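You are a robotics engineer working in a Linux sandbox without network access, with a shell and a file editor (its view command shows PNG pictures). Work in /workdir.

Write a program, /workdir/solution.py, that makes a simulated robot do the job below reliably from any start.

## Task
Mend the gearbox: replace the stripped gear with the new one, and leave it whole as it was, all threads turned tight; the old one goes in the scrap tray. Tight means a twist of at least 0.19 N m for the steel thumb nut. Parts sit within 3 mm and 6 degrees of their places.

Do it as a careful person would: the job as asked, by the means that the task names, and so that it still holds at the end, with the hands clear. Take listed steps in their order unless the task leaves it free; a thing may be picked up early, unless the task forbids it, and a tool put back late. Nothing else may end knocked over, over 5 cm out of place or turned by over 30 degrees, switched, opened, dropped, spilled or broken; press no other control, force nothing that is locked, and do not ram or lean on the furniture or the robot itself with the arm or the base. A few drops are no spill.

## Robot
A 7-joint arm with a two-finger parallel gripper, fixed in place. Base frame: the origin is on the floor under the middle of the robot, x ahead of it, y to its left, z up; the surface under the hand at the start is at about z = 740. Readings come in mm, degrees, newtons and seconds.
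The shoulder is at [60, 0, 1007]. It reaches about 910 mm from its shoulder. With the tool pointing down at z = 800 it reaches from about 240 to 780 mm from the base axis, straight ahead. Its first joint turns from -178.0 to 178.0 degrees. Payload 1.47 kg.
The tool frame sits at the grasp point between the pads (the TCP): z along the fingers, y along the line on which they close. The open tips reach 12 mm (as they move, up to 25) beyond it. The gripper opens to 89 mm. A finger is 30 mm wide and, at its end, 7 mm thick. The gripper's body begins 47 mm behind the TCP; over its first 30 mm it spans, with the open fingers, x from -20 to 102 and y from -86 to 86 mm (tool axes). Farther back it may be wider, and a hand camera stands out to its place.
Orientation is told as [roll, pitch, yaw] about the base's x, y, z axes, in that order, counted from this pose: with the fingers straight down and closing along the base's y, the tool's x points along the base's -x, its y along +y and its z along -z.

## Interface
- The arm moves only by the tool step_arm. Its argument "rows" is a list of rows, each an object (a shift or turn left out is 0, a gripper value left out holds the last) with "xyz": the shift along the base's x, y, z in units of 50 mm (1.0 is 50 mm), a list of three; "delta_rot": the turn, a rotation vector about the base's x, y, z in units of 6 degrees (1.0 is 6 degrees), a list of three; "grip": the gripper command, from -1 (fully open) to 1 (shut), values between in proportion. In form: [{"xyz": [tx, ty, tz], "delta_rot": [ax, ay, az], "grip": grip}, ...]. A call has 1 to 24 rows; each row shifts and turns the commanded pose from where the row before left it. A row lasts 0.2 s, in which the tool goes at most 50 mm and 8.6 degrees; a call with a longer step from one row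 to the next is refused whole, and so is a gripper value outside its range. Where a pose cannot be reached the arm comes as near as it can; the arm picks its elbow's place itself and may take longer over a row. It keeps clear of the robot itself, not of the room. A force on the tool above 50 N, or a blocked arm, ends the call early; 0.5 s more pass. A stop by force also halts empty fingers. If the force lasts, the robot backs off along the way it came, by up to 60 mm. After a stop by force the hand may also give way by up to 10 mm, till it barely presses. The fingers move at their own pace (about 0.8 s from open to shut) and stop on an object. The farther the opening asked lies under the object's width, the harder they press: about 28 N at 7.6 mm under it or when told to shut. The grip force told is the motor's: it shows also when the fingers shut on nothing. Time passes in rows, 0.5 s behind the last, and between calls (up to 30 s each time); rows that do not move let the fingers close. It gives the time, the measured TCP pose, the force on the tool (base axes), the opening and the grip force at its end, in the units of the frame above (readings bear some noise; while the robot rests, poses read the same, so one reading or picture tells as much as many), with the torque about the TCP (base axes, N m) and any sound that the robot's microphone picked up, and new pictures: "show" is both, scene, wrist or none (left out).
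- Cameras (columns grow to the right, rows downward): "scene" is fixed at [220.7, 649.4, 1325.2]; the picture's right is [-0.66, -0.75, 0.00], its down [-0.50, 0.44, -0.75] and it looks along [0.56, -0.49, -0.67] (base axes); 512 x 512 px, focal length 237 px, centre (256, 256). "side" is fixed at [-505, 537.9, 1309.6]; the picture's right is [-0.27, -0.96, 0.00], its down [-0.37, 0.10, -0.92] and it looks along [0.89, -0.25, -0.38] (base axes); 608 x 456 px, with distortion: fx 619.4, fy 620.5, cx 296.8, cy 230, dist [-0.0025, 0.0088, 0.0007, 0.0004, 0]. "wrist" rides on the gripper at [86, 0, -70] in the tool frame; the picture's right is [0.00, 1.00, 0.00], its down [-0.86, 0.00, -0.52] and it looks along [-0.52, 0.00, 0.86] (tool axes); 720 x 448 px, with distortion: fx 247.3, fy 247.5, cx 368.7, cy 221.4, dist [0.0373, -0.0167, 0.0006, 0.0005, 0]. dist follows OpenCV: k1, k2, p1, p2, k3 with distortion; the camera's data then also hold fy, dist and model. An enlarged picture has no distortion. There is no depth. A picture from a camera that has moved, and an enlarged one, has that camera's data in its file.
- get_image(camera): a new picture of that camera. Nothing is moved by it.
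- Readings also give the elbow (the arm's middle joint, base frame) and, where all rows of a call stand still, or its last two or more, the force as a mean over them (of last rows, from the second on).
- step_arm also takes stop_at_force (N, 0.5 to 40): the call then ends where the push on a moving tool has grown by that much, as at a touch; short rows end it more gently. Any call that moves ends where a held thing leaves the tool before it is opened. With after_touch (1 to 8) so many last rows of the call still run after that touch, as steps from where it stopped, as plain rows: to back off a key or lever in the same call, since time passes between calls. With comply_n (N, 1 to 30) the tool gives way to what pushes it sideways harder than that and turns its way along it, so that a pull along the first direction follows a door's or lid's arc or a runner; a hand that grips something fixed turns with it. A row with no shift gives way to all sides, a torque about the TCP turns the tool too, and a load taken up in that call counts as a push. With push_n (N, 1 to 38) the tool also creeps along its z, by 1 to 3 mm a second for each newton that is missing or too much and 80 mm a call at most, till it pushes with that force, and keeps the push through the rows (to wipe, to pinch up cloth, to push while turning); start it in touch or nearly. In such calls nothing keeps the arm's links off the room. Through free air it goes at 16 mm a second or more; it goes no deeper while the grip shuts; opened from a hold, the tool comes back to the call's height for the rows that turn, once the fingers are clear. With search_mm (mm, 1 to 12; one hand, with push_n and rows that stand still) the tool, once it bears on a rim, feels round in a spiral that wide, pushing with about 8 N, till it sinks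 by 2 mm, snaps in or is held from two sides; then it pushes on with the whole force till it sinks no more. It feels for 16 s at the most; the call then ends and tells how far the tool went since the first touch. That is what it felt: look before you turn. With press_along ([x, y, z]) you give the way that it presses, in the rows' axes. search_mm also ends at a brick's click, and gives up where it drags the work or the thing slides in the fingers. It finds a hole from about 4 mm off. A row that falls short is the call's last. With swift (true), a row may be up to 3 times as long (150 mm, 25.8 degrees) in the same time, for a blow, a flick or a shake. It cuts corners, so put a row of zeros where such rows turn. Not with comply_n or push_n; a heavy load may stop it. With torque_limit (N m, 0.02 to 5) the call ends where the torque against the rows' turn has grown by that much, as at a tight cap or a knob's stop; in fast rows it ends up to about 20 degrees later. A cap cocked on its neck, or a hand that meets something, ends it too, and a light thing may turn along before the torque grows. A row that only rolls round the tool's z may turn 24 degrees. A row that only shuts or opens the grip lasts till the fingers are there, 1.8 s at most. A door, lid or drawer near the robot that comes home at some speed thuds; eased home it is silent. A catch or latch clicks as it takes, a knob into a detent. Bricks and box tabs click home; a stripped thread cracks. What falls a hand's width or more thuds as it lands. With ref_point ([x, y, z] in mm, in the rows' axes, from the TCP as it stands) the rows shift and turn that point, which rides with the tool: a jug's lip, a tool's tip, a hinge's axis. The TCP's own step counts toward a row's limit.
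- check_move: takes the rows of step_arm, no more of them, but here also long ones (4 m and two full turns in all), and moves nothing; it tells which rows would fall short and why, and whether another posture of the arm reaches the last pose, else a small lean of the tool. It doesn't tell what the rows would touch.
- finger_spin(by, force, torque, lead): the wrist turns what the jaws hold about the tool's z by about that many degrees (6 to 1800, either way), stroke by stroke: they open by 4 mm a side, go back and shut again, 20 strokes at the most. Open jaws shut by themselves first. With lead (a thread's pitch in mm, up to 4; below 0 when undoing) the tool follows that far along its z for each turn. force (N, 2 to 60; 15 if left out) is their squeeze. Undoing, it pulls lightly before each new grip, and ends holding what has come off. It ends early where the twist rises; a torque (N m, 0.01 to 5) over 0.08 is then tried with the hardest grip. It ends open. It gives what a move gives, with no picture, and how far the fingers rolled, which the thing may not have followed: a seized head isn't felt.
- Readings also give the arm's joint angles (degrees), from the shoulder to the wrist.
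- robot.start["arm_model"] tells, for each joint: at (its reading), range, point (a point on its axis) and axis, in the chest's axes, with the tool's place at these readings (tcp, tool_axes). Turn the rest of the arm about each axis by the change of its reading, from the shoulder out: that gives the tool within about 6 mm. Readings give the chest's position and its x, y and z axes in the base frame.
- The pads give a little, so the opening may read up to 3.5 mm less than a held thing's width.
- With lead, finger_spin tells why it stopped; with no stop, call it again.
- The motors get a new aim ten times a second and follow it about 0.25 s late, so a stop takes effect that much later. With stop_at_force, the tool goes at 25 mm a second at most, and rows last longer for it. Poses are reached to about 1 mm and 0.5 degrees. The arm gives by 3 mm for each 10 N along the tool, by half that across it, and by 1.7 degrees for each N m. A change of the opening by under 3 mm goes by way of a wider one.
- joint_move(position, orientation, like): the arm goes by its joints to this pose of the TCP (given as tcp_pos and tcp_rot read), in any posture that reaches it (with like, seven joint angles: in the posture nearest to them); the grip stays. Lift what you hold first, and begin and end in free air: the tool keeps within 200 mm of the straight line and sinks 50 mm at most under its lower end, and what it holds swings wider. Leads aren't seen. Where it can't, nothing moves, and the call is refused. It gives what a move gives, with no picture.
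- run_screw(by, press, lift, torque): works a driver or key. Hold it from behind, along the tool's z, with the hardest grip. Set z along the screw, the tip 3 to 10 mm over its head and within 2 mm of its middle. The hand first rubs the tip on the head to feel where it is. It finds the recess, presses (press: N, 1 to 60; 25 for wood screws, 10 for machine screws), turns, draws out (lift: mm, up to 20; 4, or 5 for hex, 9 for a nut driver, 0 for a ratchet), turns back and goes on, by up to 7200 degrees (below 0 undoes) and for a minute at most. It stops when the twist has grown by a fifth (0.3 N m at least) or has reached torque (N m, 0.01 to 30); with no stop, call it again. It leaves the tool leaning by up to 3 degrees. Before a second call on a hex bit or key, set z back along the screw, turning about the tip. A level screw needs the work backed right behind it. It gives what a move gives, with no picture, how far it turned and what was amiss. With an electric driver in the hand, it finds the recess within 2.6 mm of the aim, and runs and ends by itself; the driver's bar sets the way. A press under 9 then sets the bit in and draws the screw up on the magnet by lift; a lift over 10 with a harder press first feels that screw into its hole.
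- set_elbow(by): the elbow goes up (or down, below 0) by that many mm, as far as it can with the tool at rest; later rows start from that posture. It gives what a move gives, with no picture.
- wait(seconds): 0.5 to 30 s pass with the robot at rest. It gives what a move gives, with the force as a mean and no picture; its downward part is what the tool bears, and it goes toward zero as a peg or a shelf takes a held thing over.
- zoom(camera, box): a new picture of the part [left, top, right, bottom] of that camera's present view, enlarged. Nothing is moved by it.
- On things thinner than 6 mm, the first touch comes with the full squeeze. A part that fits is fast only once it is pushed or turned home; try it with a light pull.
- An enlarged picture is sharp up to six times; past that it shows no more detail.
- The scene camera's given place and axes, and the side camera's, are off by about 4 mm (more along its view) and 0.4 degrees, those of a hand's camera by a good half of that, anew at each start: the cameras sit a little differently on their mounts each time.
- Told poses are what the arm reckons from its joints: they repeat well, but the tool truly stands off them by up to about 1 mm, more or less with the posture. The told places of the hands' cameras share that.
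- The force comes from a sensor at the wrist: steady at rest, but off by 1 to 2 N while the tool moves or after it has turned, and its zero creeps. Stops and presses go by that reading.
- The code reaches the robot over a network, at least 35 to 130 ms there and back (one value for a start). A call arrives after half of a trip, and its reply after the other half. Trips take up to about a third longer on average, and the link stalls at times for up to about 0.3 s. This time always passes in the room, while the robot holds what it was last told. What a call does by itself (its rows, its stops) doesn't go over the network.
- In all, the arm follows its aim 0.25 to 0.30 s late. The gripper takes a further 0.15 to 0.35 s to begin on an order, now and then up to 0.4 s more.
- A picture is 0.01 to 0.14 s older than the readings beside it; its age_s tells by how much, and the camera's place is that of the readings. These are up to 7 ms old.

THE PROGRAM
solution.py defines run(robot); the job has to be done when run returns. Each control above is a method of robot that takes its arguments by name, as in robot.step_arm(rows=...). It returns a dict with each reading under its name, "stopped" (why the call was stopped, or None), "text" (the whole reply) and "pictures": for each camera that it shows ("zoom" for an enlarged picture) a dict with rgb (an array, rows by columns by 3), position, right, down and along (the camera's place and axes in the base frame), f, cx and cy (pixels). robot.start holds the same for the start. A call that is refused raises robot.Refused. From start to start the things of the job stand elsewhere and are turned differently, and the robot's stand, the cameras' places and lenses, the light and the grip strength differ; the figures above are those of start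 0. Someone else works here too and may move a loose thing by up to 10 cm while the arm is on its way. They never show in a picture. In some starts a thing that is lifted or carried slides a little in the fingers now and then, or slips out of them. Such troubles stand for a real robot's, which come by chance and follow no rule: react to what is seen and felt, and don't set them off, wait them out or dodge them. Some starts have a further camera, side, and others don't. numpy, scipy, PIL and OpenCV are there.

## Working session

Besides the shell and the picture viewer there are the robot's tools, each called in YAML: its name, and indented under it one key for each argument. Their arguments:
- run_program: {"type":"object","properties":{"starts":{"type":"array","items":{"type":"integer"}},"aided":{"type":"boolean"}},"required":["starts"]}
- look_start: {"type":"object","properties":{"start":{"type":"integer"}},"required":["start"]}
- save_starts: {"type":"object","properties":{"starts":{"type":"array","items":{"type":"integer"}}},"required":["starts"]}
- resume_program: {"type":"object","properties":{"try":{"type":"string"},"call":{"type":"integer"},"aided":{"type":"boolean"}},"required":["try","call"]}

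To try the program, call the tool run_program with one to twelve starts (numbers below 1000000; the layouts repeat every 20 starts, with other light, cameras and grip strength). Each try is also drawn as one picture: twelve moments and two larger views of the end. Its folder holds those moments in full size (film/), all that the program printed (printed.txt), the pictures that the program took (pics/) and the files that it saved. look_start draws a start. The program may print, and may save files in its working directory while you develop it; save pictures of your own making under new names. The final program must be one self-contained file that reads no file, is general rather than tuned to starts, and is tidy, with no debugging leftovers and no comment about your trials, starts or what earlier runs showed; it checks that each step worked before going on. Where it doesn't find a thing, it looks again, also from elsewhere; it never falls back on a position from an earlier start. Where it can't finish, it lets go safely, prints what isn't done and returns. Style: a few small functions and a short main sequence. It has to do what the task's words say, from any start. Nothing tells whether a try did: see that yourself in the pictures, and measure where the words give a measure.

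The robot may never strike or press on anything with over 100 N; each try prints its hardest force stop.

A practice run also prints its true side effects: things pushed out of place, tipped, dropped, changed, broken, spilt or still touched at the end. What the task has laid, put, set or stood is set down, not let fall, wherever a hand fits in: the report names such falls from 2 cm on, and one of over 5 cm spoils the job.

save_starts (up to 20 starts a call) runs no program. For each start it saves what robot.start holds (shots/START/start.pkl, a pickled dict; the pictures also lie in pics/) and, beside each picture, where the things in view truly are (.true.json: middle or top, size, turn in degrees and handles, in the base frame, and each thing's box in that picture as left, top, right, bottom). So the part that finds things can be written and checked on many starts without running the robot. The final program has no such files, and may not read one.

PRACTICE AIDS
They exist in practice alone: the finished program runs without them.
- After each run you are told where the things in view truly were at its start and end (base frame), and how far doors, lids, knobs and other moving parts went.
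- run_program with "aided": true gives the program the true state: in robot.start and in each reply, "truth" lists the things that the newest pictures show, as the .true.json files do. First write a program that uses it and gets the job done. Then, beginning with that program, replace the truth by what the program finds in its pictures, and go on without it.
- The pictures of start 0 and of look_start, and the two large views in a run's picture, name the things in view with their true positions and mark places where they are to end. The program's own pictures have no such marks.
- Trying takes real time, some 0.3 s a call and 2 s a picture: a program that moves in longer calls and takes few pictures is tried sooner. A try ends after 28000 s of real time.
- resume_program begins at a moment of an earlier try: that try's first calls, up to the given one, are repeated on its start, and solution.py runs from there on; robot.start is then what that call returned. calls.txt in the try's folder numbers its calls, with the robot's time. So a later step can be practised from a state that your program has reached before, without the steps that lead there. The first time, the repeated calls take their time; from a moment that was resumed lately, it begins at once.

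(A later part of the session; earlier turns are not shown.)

View /tmp/m159.png

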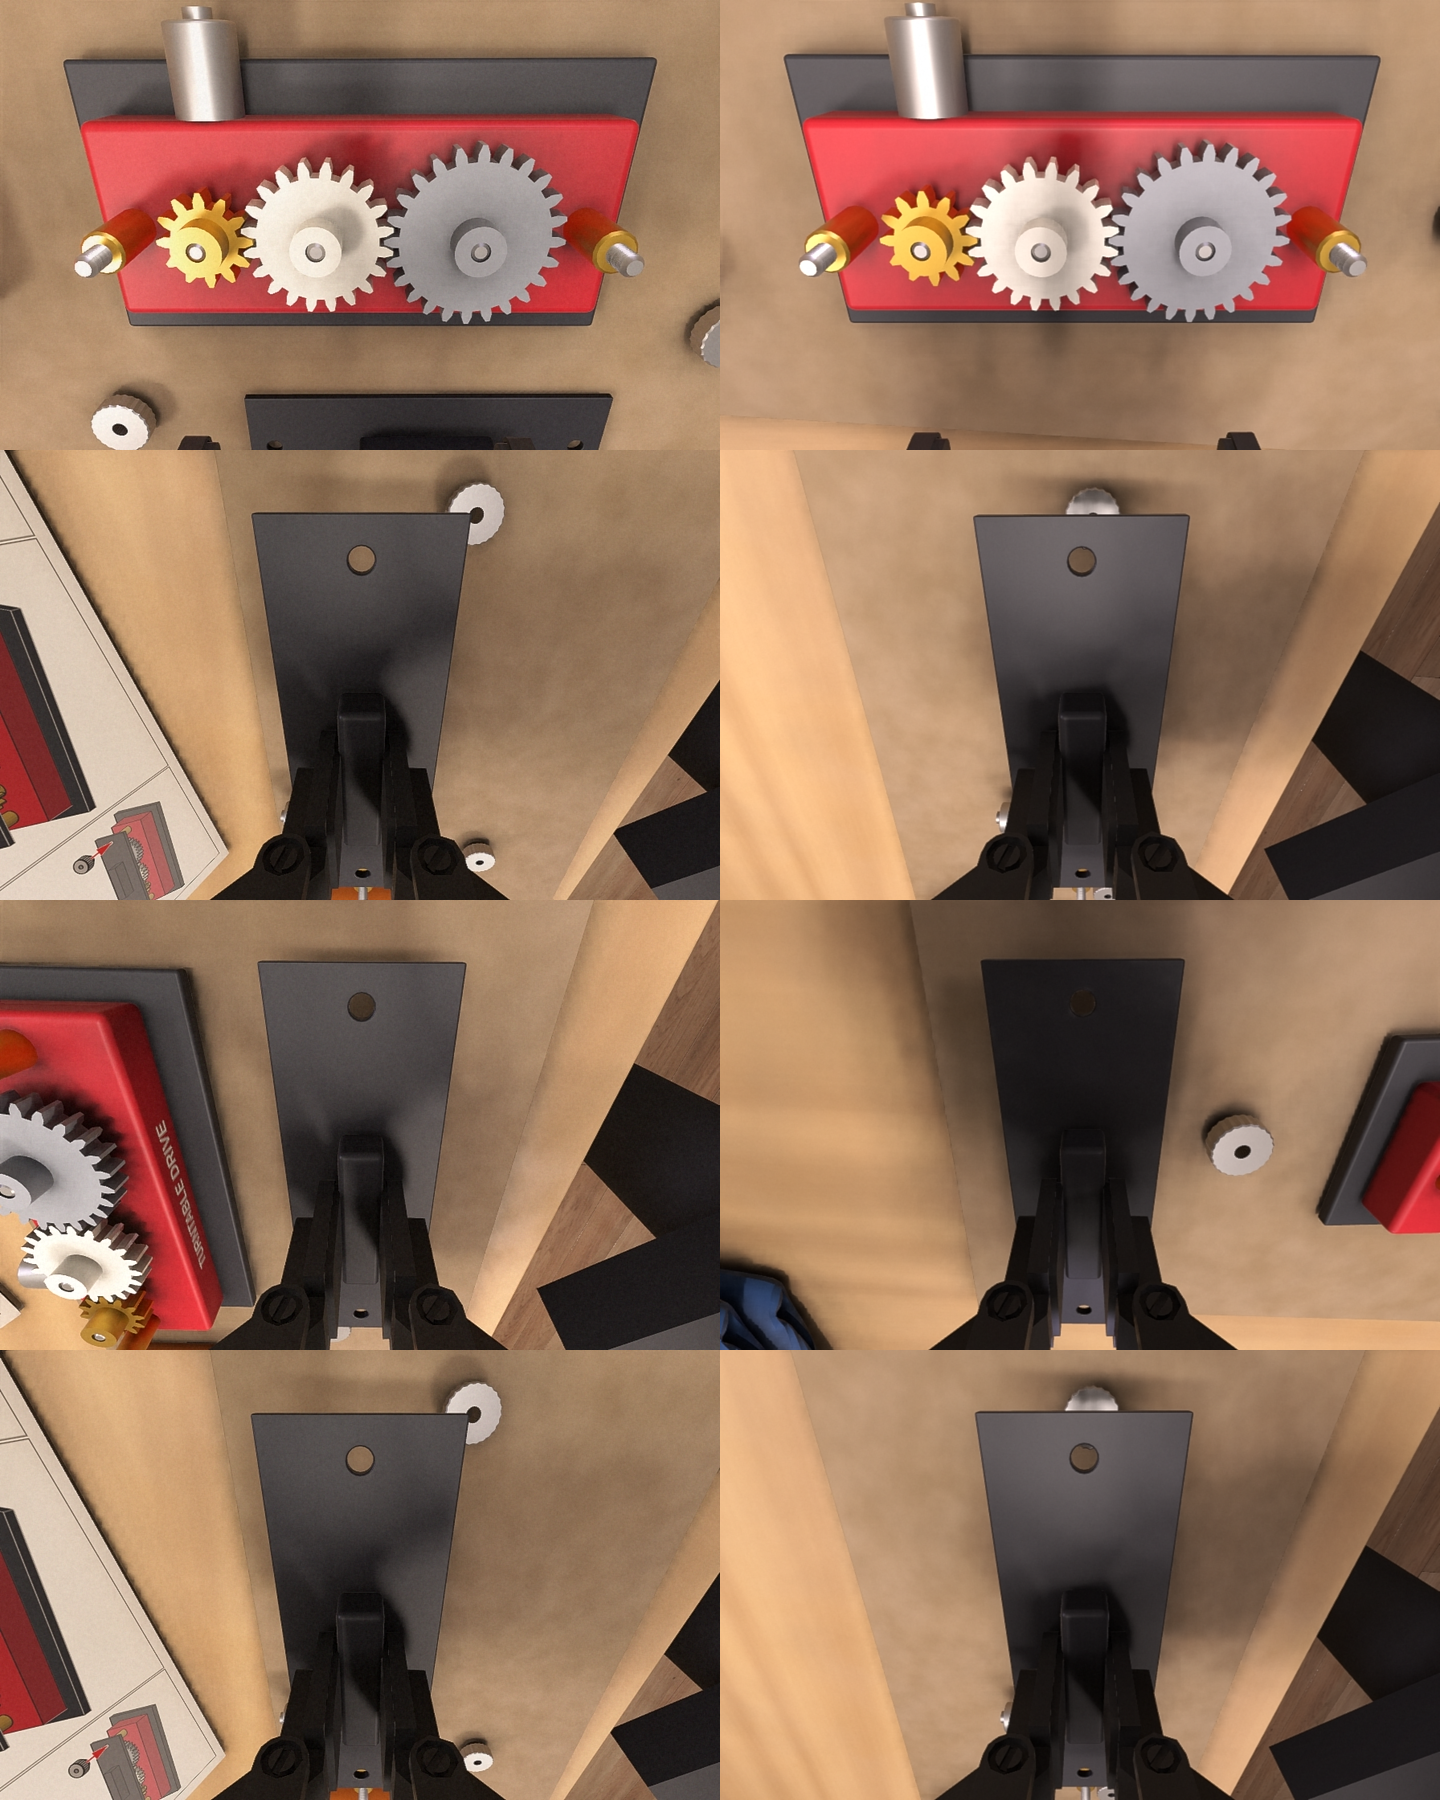

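run_program:
  starts: [161,162,163,164,165,166,187,188,169,170]

```text
start 161: the program ran to its end; ended at 592 s after 296 calls; force stops 0; side effects: none; picture: runs/047_start161/film.png
truly, at the start (base frame, mm): gearbox housing middle [312.0, 323.0, 784.0], turned -62.0 degrees; brass pinion middle [287.0, 359.0, 796.0], turned -62.0 degrees; large gear middle [322.0, 291.0, 796.0], turned -62.0 degrees; new gear middle [366.0, 466.0, 759.0], turned 53.0 degrees; gear cover middle [307.0, 320.0, 815.0], turned -62.0 degrees; steel thumb nut middle [275.0, 381.0, 817.0], turned -62.0 degrees; steel thumb nut middle [339.0, 259.0, 817.0], turned -62.0 degrees; stripped gear middle [303.0, 330.0, 796.0], turned -62.0 degrees; scrap top [455.0, 425.0, 752.0], turned -117.0 degrees; brown work mat middle [349.0, 328.0, 745.0], turned -45.0 degrees; scrap tray middle [456.0, 426.0, 762.0], turned -117.0 degrees; gearbox leaflet middle [642.0, 528.0, 873.0], turned -46.0 degrees; folded blue t-shirt middle [811.0, 136.0, 771.0], turned -44.0 degrees; folded blue t-shirt middle [814.0, 145.0, 750.0], turned -46.0 degrees
truly, at the end (base frame, mm): gearbox housing middle [312.0, 321.0, 784.0], turned -64.0 degrees; brass pinion middle [288.0, 358.0, 796.0], turned -64.0 degrees; large gear middle [322.0, 289.0, 796.0], turned -64.0 degrees; new gear middle [302.0, 329.0, 796.0], turned 151.0 degrees; gear cover middle [307.0, 319.0, 815.0], turned -64.0 degrees; steel thumb nut middle [277.0, 381.0, 817.0], turned 106.0 degrees; steel thumb nut middle [337.0, 257.0, 817.0], turned -90.0 degrees; stripped gear middle [455.0, 424.0, 761.0], turned 175.0 degrees; scrap top [457.0, 426.0, 752.0], turned -118.0 degrees; brown work mat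 middle [349.0, 328.0, 745.0], turned -45.0 degrees; scrap tray middle [457.0, 427.0, 762.0], turned -118.0 degrees; gearbox leaflet middle [642.0, 528.0, 873.0], turned -46.0 degrees
Thumb nut 1 is tightened to 0.30 N m.
Thumb nut 2 is tightened to 0.31 N m.
The gearbox is mended.

start 162: the program ran to its end; ended at 596 s after 316 calls; force stops 0; side effects: none; picture: runs/047_start162/film.png
truly, at the start (base frame, mm): gearbox housing middle [527.0, 205.0, 784.0], turned -57.0 degrees; brass pinion middle [498.0, 239.0, 796.0], turned -57.0 degrees; large gear middle [540.0, 174.0, 796.0], turned -57.0 degrees; new gear middle [585.0, 329.0, 748.0], turned 112.0 degrees; gear cover middle [522.0, 202.0, 815.0], turned -57.0 degrees; steel thumb nut middle [484.0, 260.0, 817.0], turned -57.0 degrees; steel thumb nut middle [560.0, 144.0, 817.0], turned -57.0 degrees; stripped gear middle [517.0, 212.0, 796.0], turned -57.0 degrees; scrap top [396.0, 358.0, 755.0], turned -37.0 degrees; brown work mat middle [525.0, 189.0, 745.0], turned -37.0 degrees; scrap tray middle [396.0, 358.0, 765.0], turned -37.0 degrees
truly, at the end (base frame, mm): gearbox housing middle [526.0, 205.0, 784.0], turned -57.0 degrees; brass pinion middle [497.0, 238.0, 796.0], turned -56.0 degrees; large gear middle [540.0, 174.0, 796.0], turned -56.0 degrees; new gear middle [515.0, 211.0, 796.0], turned 16.0 degrees; gear cover middle [522.0, 202.0, 815.0], turned -56.0 degrees; steel thumb nut middle [483.0, 259.0, 817.0], turned 117.0 degrees; steel thumb nut middle [560.0, 144.0, 817.0], turned -85.0 degrees; stripped gear middle [397.0, 360.0, 763.0], turned -32.0 degrees; scrap top [396.0, 358.0, 755.0], turned -37.0 degrees; brown work mat middle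 [526.0, 190.0, 745.0], turned -37.0 degrees; scrap tray middle [396.0, 358.0, 765.0], turned -37.0 degrees; gearbox leaflet middle [666.0, 503.0, 873.0], turned -51.0 degrees
Thumb nut 1 is tightened to 0.30 N m.
Thumb nut 2 is tightened to 0.28 N m.
The gearbox is mended.

start 163: the program ran to its end; ended at 652 s after 333 calls; force stops 0; side effects: none; picture: runs/047_start163/film.png
truly, at the start (base frame, mm): gearbox housing middle [447.0, 269.0, 784.0], turned -73.0 degrees; brass pinion middle [429.0, 310.0, 796.0], turned -73.0 degrees; large gear middle [451.0, 236.0, 796.0], turned -73.0 degrees; new gear middle [530.0, 138.0, 759.0], turned 15.0 degrees; gear cover middle [442.0, 267.0, 815.0], turned -73.0 degrees; steel thumb nut middle [422.0, 334.0, 817.0], turned -73.0 degrees; steel thumb nut middle [462.0, 201.0, 817.0], turned -73.0 degrees; stripped gear middle [439.0, 279.0, 796.0], turned -73.0 degrees; scrap top [351.0, 432.0, 755.0], turned -46.0 degrees; scrap tray middle [351.0, 432.0, 765.0], turned -46.0 degrees; red t-shirt middle [312.0, 731.0, 779.0], its own corners (two of the hem, then the upper outer ends) [[373.0, 707.0, 745.0], [304.0, 709.0, 745.0], [245.0, 815.0, 745.0], [323.0, 777.0, 745.0]], the middle of its top edge [314.0, 755.0, 823.0], 17% lying open; brown work mat middle [453.0, 246.0, 745.0], turned -46.0 degrees; white basket middle [290.0, 735.0, 770.0], turned -45.0 degrees
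truly, at the end (base frame, mm): gearbox housing middle [446.0, 268.0, 784.0], turned -74.0 degrees; brass pinion middle [428.0, 308.0, 796.0], turned -74.0 degrees; large gear middle [450.0, 235.0, 796.0], turned -74.0 degrees; new gear middle [437.0, 277.0, 796.0], turned 124.0 degrees; gear cover middle [441.0, 266.0, 815.0], turned -74.0 degrees; steel thumb nut middle [421.0, 332.0, 817.0], turned 107.0 degrees; steel thumb nut middle [460.0, 200.0, 817.0], turned -110.0 degrees; stripped gear middle [352.0, 434.0, 763.0], turned -55.0 degrees; scrap top [351.0, 432.0, 755.0], turned -46.0 degrees; brown work mat middle [453.0, 246.0, 745.0], turned -46.0 degrees; scrap tray middle [351.0, 432.0, 765.0], turned -46.0 degrees; gearbox leaflet middle [684.0, 448.0, 873.0], turned -62.0 degrees
Thumb nut 1 is tightened to 0.33 N m.
start the second nut: a move was cut short
The thumb nut has slipped out of the fingers.
Thumb nut 2 is tightened to 0.30 N m.
The gearbox is mended.

start 164: the program ran to its end; ended at 659 s after 328 calls; force stops 0; side effects: none; picture: runs/047_start164/film.png
truly, at the start (base frame, mm): gearbox housing middle [439.0, 194.0, 784.0], turned -38.0 degrees; large gear middle [461.0, 169.0, 796.0], turned -38.0 degrees; new gear middle [622.0, 276.0, 755.0], turned -48.0 degrees; gear cover middle [435.0, 189.0, 815.0], turned -38.0 degrees; steel thumb nut middle [381.0, 232.0, 817.0], turned -38.0 degrees; steel thumb nut middle [489.0, 146.0, 817.0], turned -38.0 degrees; stripped gear middle [427.0, 197.0, 796.0], turned -38.0 degrees; scrap top [484.0, 364.0, 755.0], turned -96.0 degrees; brown work mat middle [437.0, 254.0, 745.0], turned -42.0 degrees
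truly, at the end (base frame, mm): gearbox housing middle [437.0, 193.0, 784.0], turned -38.0 degrees; large gear middle [459.0, 168.0, 796.0], turned -38.0 degrees; new gear middle [424.0, 195.0, 796.0], turned -147.0 degrees; gear cover middle [434.0, 188.0, 815.0], turned -38.0 degrees; steel thumb nut middle [379.0, 231.0, 817.0], turned 143.0 degrees; steel thumb nut middle [487.0, 145.0, 817.0], turned -145.0 degrees; stripped gear middle [485.0, 365.0, 763.0], turned -15.0 degrees; scrap top [485.0, 364.0, 755.0], turned -96.0 degrees; brown work mat middle [437.0, 255.0, 745.0], turned -42.0 degrees; scrap tray middle [485.0, 364.0, 765.0], turned -96.0 degrees; gearbox leaflet middle [661.0, 507.0, 873.0], turned -44.0 degrees
start the first nut: a move was cut short
The thumb nut has slipped out of the fingers.
Thumb nut 1 is tightened to 0.31 N m.
Thumb nut 2 is tightened to 0.29 N m.
The gearbox is mended.

start 165: the program ran to its end; ended at 570 s after 294 calls; force stops 0; side effects: none; picture: runs/047_start165/film.png
truly, at the start (base frame, mm): gearbox housing middle [412.0, 373.0, 784.0], turned -50.0 degrees; brass pinion middle [379.0, 403.0, 796.0], turned -50.0 degrees; large gear middle [429.0, 344.0, 796.0], turned -50.0 degrees; new gear middle [590.0, 308.0, 759.0], turned -11.0 degrees; gear cover middle [408.0, 370.0, 815.0], turned -50.0 degrees; steel thumb nut middle [363.0, 422.0, 817.0], turned -50.0 degrees; steel thumb nut middle [452.0, 317.0, 817.0], turned -50.0 degrees; stripped gear middle [401.0, 379.0, 796.0], turned -50.0 degrees; scrap top [430.0, 549.0, 755.0], turned -8.0 degrees; brown work mat middle [449.0, 393.0, 745.0], turned -37.0 degrees; scrap tray middle [430.0, 549.0, 765.0], turned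 -8.0 degrees
truly, at the end (base frame, mm): gearbox housing middle [412.0, 372.0, 784.0], turned -51.0 degrees; brass pinion middle [379.0, 403.0, 796.0], turned -51.0 degrees; large gear middle [428.0, 343.0, 796.0], turned -51.0 degrees; new gear middle [400.0, 377.0, 796.0], turned 94.0 degrees; gear cover middle [407.0, 369.0, 815.0], turned -51.0 degrees; steel thumb nut middle [363.0, 422.0, 817.0], turned 98.0 degrees; steel thumb nut middle [451.0, 315.0, 817.0], turned -69.0 degrees; stripped gear middle [431.0, 548.0, 763.0], turned -91.0 degrees; scrap top [430.0, 549.0, 755.0], turned -8.0 degrees; brown work mat middle [449.0, 394.0, 745.0], turned -37.0 degrees; scrap tray middle [430.0, 549.0, 765.0], turned -8.0 degrees; gearbox leaflet middle [641.0, 639.0, 873.0], turned -34.0 degrees
Thumb nut 1 is tightened to 0.30 N m.
Thumb nut 2 is tightened to 0.32 N m.
The gearbox is mended.

start 166: the program ran to its end; ended at 600 s after 326 calls; force stops 0; side effects: none; picture: runs/047_start166/film.png
truly, at the start (base frame, mm): gearbox housing middle [473.0, 355.0, 784.0], turned -102.0 degrees; brass pinion middle [476.0, 399.0, 796.0], turned -102.0 degrees; large gear middle [460.0, 324.0, 796.0], turned -102.0 degrees; new gear middle [564.0, 531.0, 748.0], turned 42.0 degrees; gear cover middle [467.0, 356.0, 815.0], turned -102.0 degrees; steel thumb nut middle [481.0, 423.0, 817.0], turned -102.0 degrees; steel thumb nut middle [453.0, 288.0, 817.0], turned -102.0 degrees; stripped gear middle [471.0, 367.0, 796.0], turned -102.0 degrees; scrap top [406.0, 528.0, 755.0], turned 102.0 degrees; brown work mat middle [459.0, 377.0, 745.0], turned -48.0 degrees; scrap tray middle [406.0, 528.0, 765.0], turned 102.0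 degrees
truly, at the end (base frame, mm): gearbox housing middle [472.0, 354.0, 784.0], turned -102.0 degrees; brass pinion middle [476.0, 398.0, 796.0], turned -102.0 degrees; large gear middle [460.0, 323.0, 796.0], turned -102.0 degrees; new gear middle [469.0, 366.0, 796.0], turned 114.0 degrees; gear cover middle [466.0, 355.0, 815.0], turned -102.0 degrees; steel thumb nut middle [481.0, 423.0, 817.0], turned 102.0 degrees; steel thumb nut middle [452.0, 288.0, 817.0], turned -71.0 degrees; stripped gear middle [407.0, 529.0, 763.0], turned -87.0 degrees; scrap top [406.0, 528.0, 755.0], turned 102.0 degrees; brown work mat middle [459.0, 377.0, 745.0], turned -48.0 degrees; scrap tray middle [406.0, 528.0, 765.0], turned 102.0 degrees
Thumb nut 1 is tightened to 0.28 N m.
Thumb nut 2 is tightened to 0.26 N m.
The gearbox is mended.

start 187: the program ran to its end; ended at 589 s after 318 calls; force stops 0; side effects: none; picture: runs/047_start187/film.png
truly, at the start (base frame, mm): gearbox housing middle [396.0, 304.0, 784.0], turned -47.0 degrees; brass pinion middle [362.0, 332.0, 796.0], turned -47.0 degrees; large gear middle [414.0, 276.0, 796.0], turned -47.0 degrees; new gear middle [552.0, 258.0, 758.0], turned 3.0 degrees; gear cover middle [392.0, 300.0, 815.0], turned -47.0 degrees; steel thumb nut middle [345.0, 351.0, 817.0], turned -47.0 degrees; steel thumb nut middle [439.0, 250.0, 817.0], turned -47.0 degrees; stripped gear middle [385.0, 309.0, 796.0], turned -47.0 degrees; scrap top [266.0, 429.0, 755.0], turned -43.0 degrees; brown work mat middle [378.0, 248.0, 745.0], turned -43.0 degrees
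truly, at the end (base frame, mm): gearbox housing middle [396.0, 303.0, 784.0], turned -47.0 degrees; brass pinion middle [361.0, 331.0, 796.0], turned -47.0 degrees; large gear middle [414.0, 275.0, 796.0], turned -47.0 degrees; new gear middle [383.0, 308.0, 796.0], turned -65.0 degrees; gear cover middle [391.0, 300.0, 815.0], turned -47.0 degrees; steel thumb nut middle [344.0, 350.0, 817.0], turned 146.0 degrees; steel thumb nut middle [438.0, 249.0, 817.0], turned -77.0 degrees; stripped gear middle [268.0, 430.0, 763.0], turned -22.0 degrees; scrap top [267.0, 429.0, 755.0], turned -43.0 degrees; scrap tray middle [267.0, 429.0, 765.0], turned -43.0 degrees; brown work mat middle [378.0, 248.0, 745.0], turned -43.0 degrees; gearbox leaflet middle [652.0, 436.0, 873.0], turned -53.0 degrees; red t-shirt middle [241.0, 731.0, 779.0], its own corners (two of the hem, then the upper outer ends) [[302.0, 707.0, 745.0], [233.0, 709.0, 745.0], [174.0, 815.0, 745.0], [252.0, 777.0, 745.0]], the middle of its top edge [243.0, 755.0, 823.0], 17% lying open
Thumb nut 1 is tightened to 0.31 N m.
Thumb nut 2 is tightened to 0.29 N m.
The gearbox is mended.

start 188: the program ran to its end; ended at 669 s after 318 calls; force stops 0; side effects: none; picture: runs/047_start188/film.png
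truly, at the start (base frame, mm): gearbox housing middle [416.0, 411.0, 784.0], turned -34.0 degrees; brass pinion middle [376.0, 431.0, 796.0], turned -34.0 degrees; large gear middle [440.0, 388.0, 796.0], turned -34.0 degrees; new gear middle [614.0, 276.0, 759.0], turned 9.0 degrees; gear cover middle [412.0, 406.0, 815.0], turned -34.0 degrees; steel thumb nut middle [355.0, 445.0, 817.0], turned -34.0 degrees; steel thumb nut middle [470.0, 368.0, 817.0], turned -34.0 degrees; stripped gear middle [403.0, 414.0, 796.0], turned -34.0 degrees; scrap top [392.0, 604.0, 754.0], turned 133.0 degrees
truly, at the end (base frame, mm): gearbox housing middle [414.0, 411.0, 784.0], turned -34.0 degrees; brass pinion middle [374.0, 431.0, 796.0], turned -34.0 degrees; large gear middle [438.0, 388.0, 796.0], turned -34.0 degrees; new gear middle [402.0, 412.0, 796.0], turned -124.0 degrees; gear cover middle [411.0, 406.0, 815.0], turned -34.0 degrees; steel thumb nut middle [354.0, 444.0, 817.0], turned 136.0 degrees; steel thumb nut middle [468.0, 368.0, 817.0], turned -55.0 degrees; stripped gear middle [396.0, 608.0, 761.0], turned 111.0 degrees; scrap top [393.0, 606.0, 753.0], turned 134.0 degrees; brown work mat middle [396.0, 424.0, 745.0], turned -43.0 degrees; scrap tray middle [395.0, 607.0, 763.0], turned 134.0 degrees; gearbox leaflet middle [693.0, 594.0, 873.0], turned -34.0 degrees
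fit the new gear: the grip has missed
fit the cover: a move was cut short
The cover has slipped out of the fingers.
Thumb nut 1 is tightened to 0.30 N m.
Thumb nut 2 is tightened to 0.29 N m.
The gearbox is mended.

start 169: the program ran to its end; ended at 623 s after 311 calls; force stops 0; side effects: none; picture: runs/047_start169/film.png
truly, at the start (base frame, mm): gearbox housing middle [382.0, -31.0, 784.0], turned -81.0 degrees; brass pinion middle [369.0, 12.0, 796.0], turned -81.0 degrees; large gear middle [381.0, -64.0, 796.0], turned -81.0 degrees; new gear middle [490.0, -102.0, 759.0], turned 175.0 degrees; gear cover middle [376.0, -32.0, 815.0], turned -81.0 degrees; steel thumb nut middle [365.0, 37.0, 817.0], turned -81.0 degrees; steel thumb nut middle [387.0, -100.0, 817.0], turned -81.0 degrees; stripped gear middle [375.0, -20.0, 796.0], turned -81.0 degrees; scrap top [444.0, 145.0, 755.0], turned -84.0 degrees; scrap tray middle [444.0, 145.0, 765.0], turned -84.0 degrees; red t-shirt middle [637.0, 397.0, 779.0], its own corners (two of the hem, then the upper outer ends) [[663.0, 336.0, 745.0], [616.0, 387.0, 745.0], [649.0, 504.0, 745.0], [677.0, 421.0, 745.0]], the middle of its top edge [656.0, 413.0, 823.0], 17% lying open; white basket middle [625.0, 415.0, 770.0], turned -90.0 degrees
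truly, at the end (base frame, mm): gearbox housing middle [382.0, -29.0, 784.0], turned -81.0 degrees; brass pinion middle [369.0, 13.0, 796.0], turned -81.0 degrees; large gear middle [381.0, -63.0, 796.0], turned -81.0 degrees; new gear middle [374.0, -18.0, 796.0], turned 81.0 degrees; gear cover middle [376.0, -30.0, 815.0], turned -82.0 degrees; steel thumb nut middle [365.0, 38.0, 817.0], turned 77.0 degrees; steel thumb nut middle [386.0, -98.0, 817.0], turned 90.0 degrees; stripped gear middle [446.0, 148.0, 763.0], turned -63.0 degrees; scrap top [444.0, 145.0, 755.0], turned -84.0 degrees; scrap tray middle [444.0, 145.0, 765.0], turned -84.0 degrees; brown work mat middle [412.0, -64.0, 745.0], turned -84.0 degrees; gearbox leaflet middle [741.0, 3.0, 873.0], turned -103.0 degrees
start the first nut: the grip has missed
Thumb nut 1 is tightened to 0.28 N m.
Thumb nut 2 is tightened to 0.31 N m.
The gearbox is mended.

start 170: the program ran to its end; ended at 577 s after 293 calls; force stops 0; side effects: none; picture: runs/047_start170/film.png
truly, at the start (base frame, mm): gearbox housing middle [454.0, 283.0, 784.0], turned -35.0 degrees; brass pinion middle [415.0, 304.0, 796.0], turned -35.0 degrees; large gear middle [478.0, 259.0, 796.0], turned -35.0 degrees; new gear middle [713.0, 199.0, 759.0], turned 48.0 degrees; gear cover middle [451.0, 279.0, 815.0], turned -35.0 degrees; steel thumb nut middle [394.0, 318.0, 817.0], turned -35.0 degrees; steel thumb nut middle [507.0, 239.0, 817.0], turned -35.0 degrees; stripped gear middle [442.0, 286.0, 796.0], turned -35.0 degrees; scrap top [385.0, 469.0, 755.0], turned -48.0 degrees; scrap tray middle [385.0, 469.0, 765.0], turned -48.0 degrees
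truly, at the end (base frame, mm): gearbox housing middle [453.0, 282.0, 784.0], turned -35.0 degrees; brass pinion middle [414.0, 303.0, 796.0], turned -35.0 degrees; large gear middle [476.0, 258.0, 796.0], turned -36.0 degrees; new gear middle [440.0, 284.0, 796.0], turned -17.0 degrees; gear cover middle [449.0, 278.0, 815.0], turned -36.0 degrees; steel thumb nut middle [393.0, 317.0, 817.0], turned 127.0 degrees; steel thumb nut middle [506.0, 237.0, 817.0], turned -75.0 degrees; stripped gear middle [386.0, 471.0, 763.0], turned -12.0 degrees; scrap top [386.0, 470.0, 755.0], turned -48.0 degrees; brown work mat middle [482.0, 281.0, 745.0], turned -48.0 degrees; scrap tray middle [386.0, 470.0, 765.0], turned -48.0 degrees; gearbox leaflet middle [718.0, 466.0, 873.0], turned -32.0 degrees
Thumb nut 1 is tightened to 0.31 N m.
Thumb nut 2 is tightened to 0.27 N m.
The gearbox is mended.
```

```bash
cd /workdir && python - <<'E'
from PIL import Image, ImageDraw
import glob, numpy as np
ds=sorted(glob.glob('runs/04[67]_start*'))
o=Image.new('RGB',(4*480,5*300))
for k,d in enumerate(ds):
    im=Image.open(d+'/film.png').convert('RGB').crop((640,600,1280,1000)).resize((480,300))
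    ImageDraw.Draw(im).text((4,285),d[-3:],fill='red')
    o.paste(im,((k%4)*480,(k//4)*300))
o.save('/tmp/ends.png')
# housing(x,y,yaw), gear, cover, nut, nut at start / end, as reported
T={161:([312,323,-62,303,330,307,320,275,381,339,259],[312,321,-64,302,329,307,319,277,381,337,257]),
162:([527,205,-57,517,212,522,202,484,260,560,144],[526,205,-57,515,211,522,202,483,259,560,144]),
163:([447,269,-73,439,279,442,267,422,334,462,201],[446,268,-74,437,277,441,266,421,332,460,200]),
164:([439,194,-38,427,197,435,189,381,232,489,146],[437,193,-38,424,195,434,188,379,231,487,145]),
165:([412,373,-50,401,379,408,370,363,422,452,317],[412,372,-51,400,377,407,369,363,422,451,315]),
166:([473,355,-102,471,367,467,356,481,423,453,288],[472,354,-102,469,366,466,355,481,423,452,288]),
187:([396,304,-47,385,309,392,300,345,351,439,250],[396,303,-47,383,308,391,300,344,350,438,249]),
188:([416,411,-34,403,414,412,406,355,445,470,368],[414,411,-34,402,412,411,406,354,444,468,368]),
169:([382,-31,-81,375,-20,376,-32,365,37,387,-100],[382,-29,-81,374,-18,376,-30,365,38,386,-98]),
170:([454,283,-35,442,286,451,279,394,318,507,239],[453,282,-35,440,284,449,278,393,317,506,237])}
def rel(v):
    a=np.radians(v[2]); R=np.array([[np.cos(a),-np.sin(a)],[np.sin(a),np.cos(a)]])
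    return (np.reshape(v[3:],(-1,2))-v[:2])@R
for s,(a,b) in T.items(): print(s, 'gear/cover/nut/nut off (mm):', np.linalg.norm(rel(a)-rel(b),axis=1).round(1))
E
cmp solution.py runs/047_start170/solution.py && cmp solution.py runs/046_start151/solution.py && echo same file
```

```text
161 gear/cover/nut/nut off (mm): [1.4 0.8 0.7 0.9]
162 gear/cover/nut/nut off (mm): [1.4 1.  1.  1. ]
163 gear/cover/nut/nut off (mm): [1.6 0.1 1.8 0.3]
164 gear/cover/nut/nut off (mm): [1.4 1.  0.  0. ]
165 gear/cover/nut/nut off (mm): [1.6 1.  0.9 0.3]
166 gear/cover/nut/nut off (mm): [1.  0.  1.4 1. ]
187 gear/cover/nut/nut off (mm): [2.  1.4 1.  1. ]
188 gear/cover/nut/nut off (mm): [2.2 1.  1.4 0. ]
169 gear/cover/nut/nut off (mm): [1. 0. 1. 1.]
170 gear/cover/nut/nut off (mm): [1.4 1.  0.  1. ]
same file
```

View /tmp/ends.png

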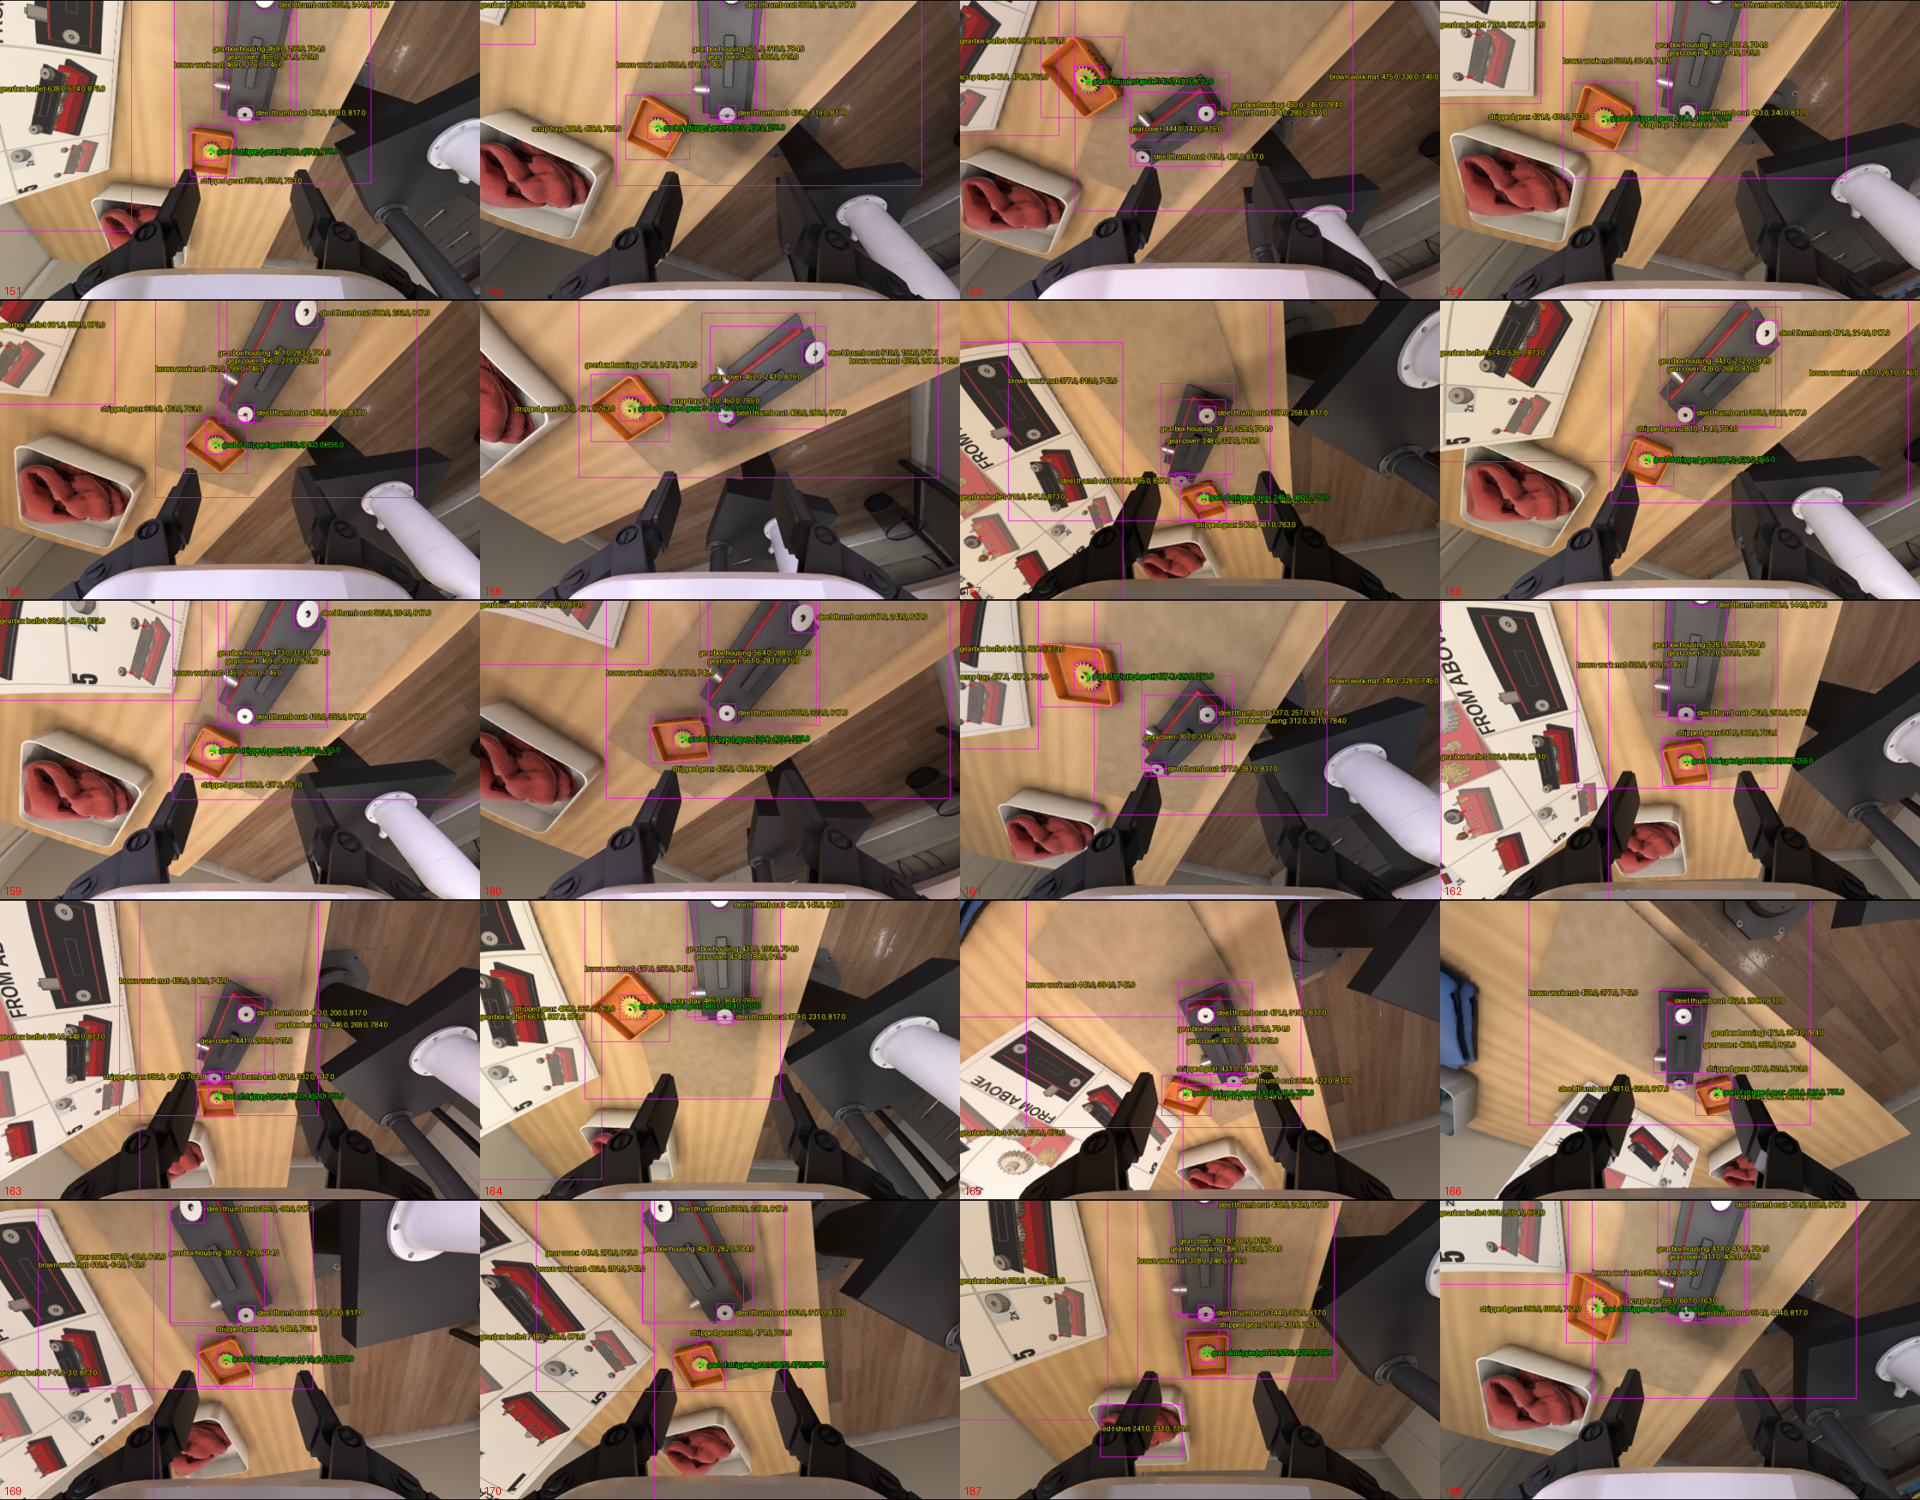

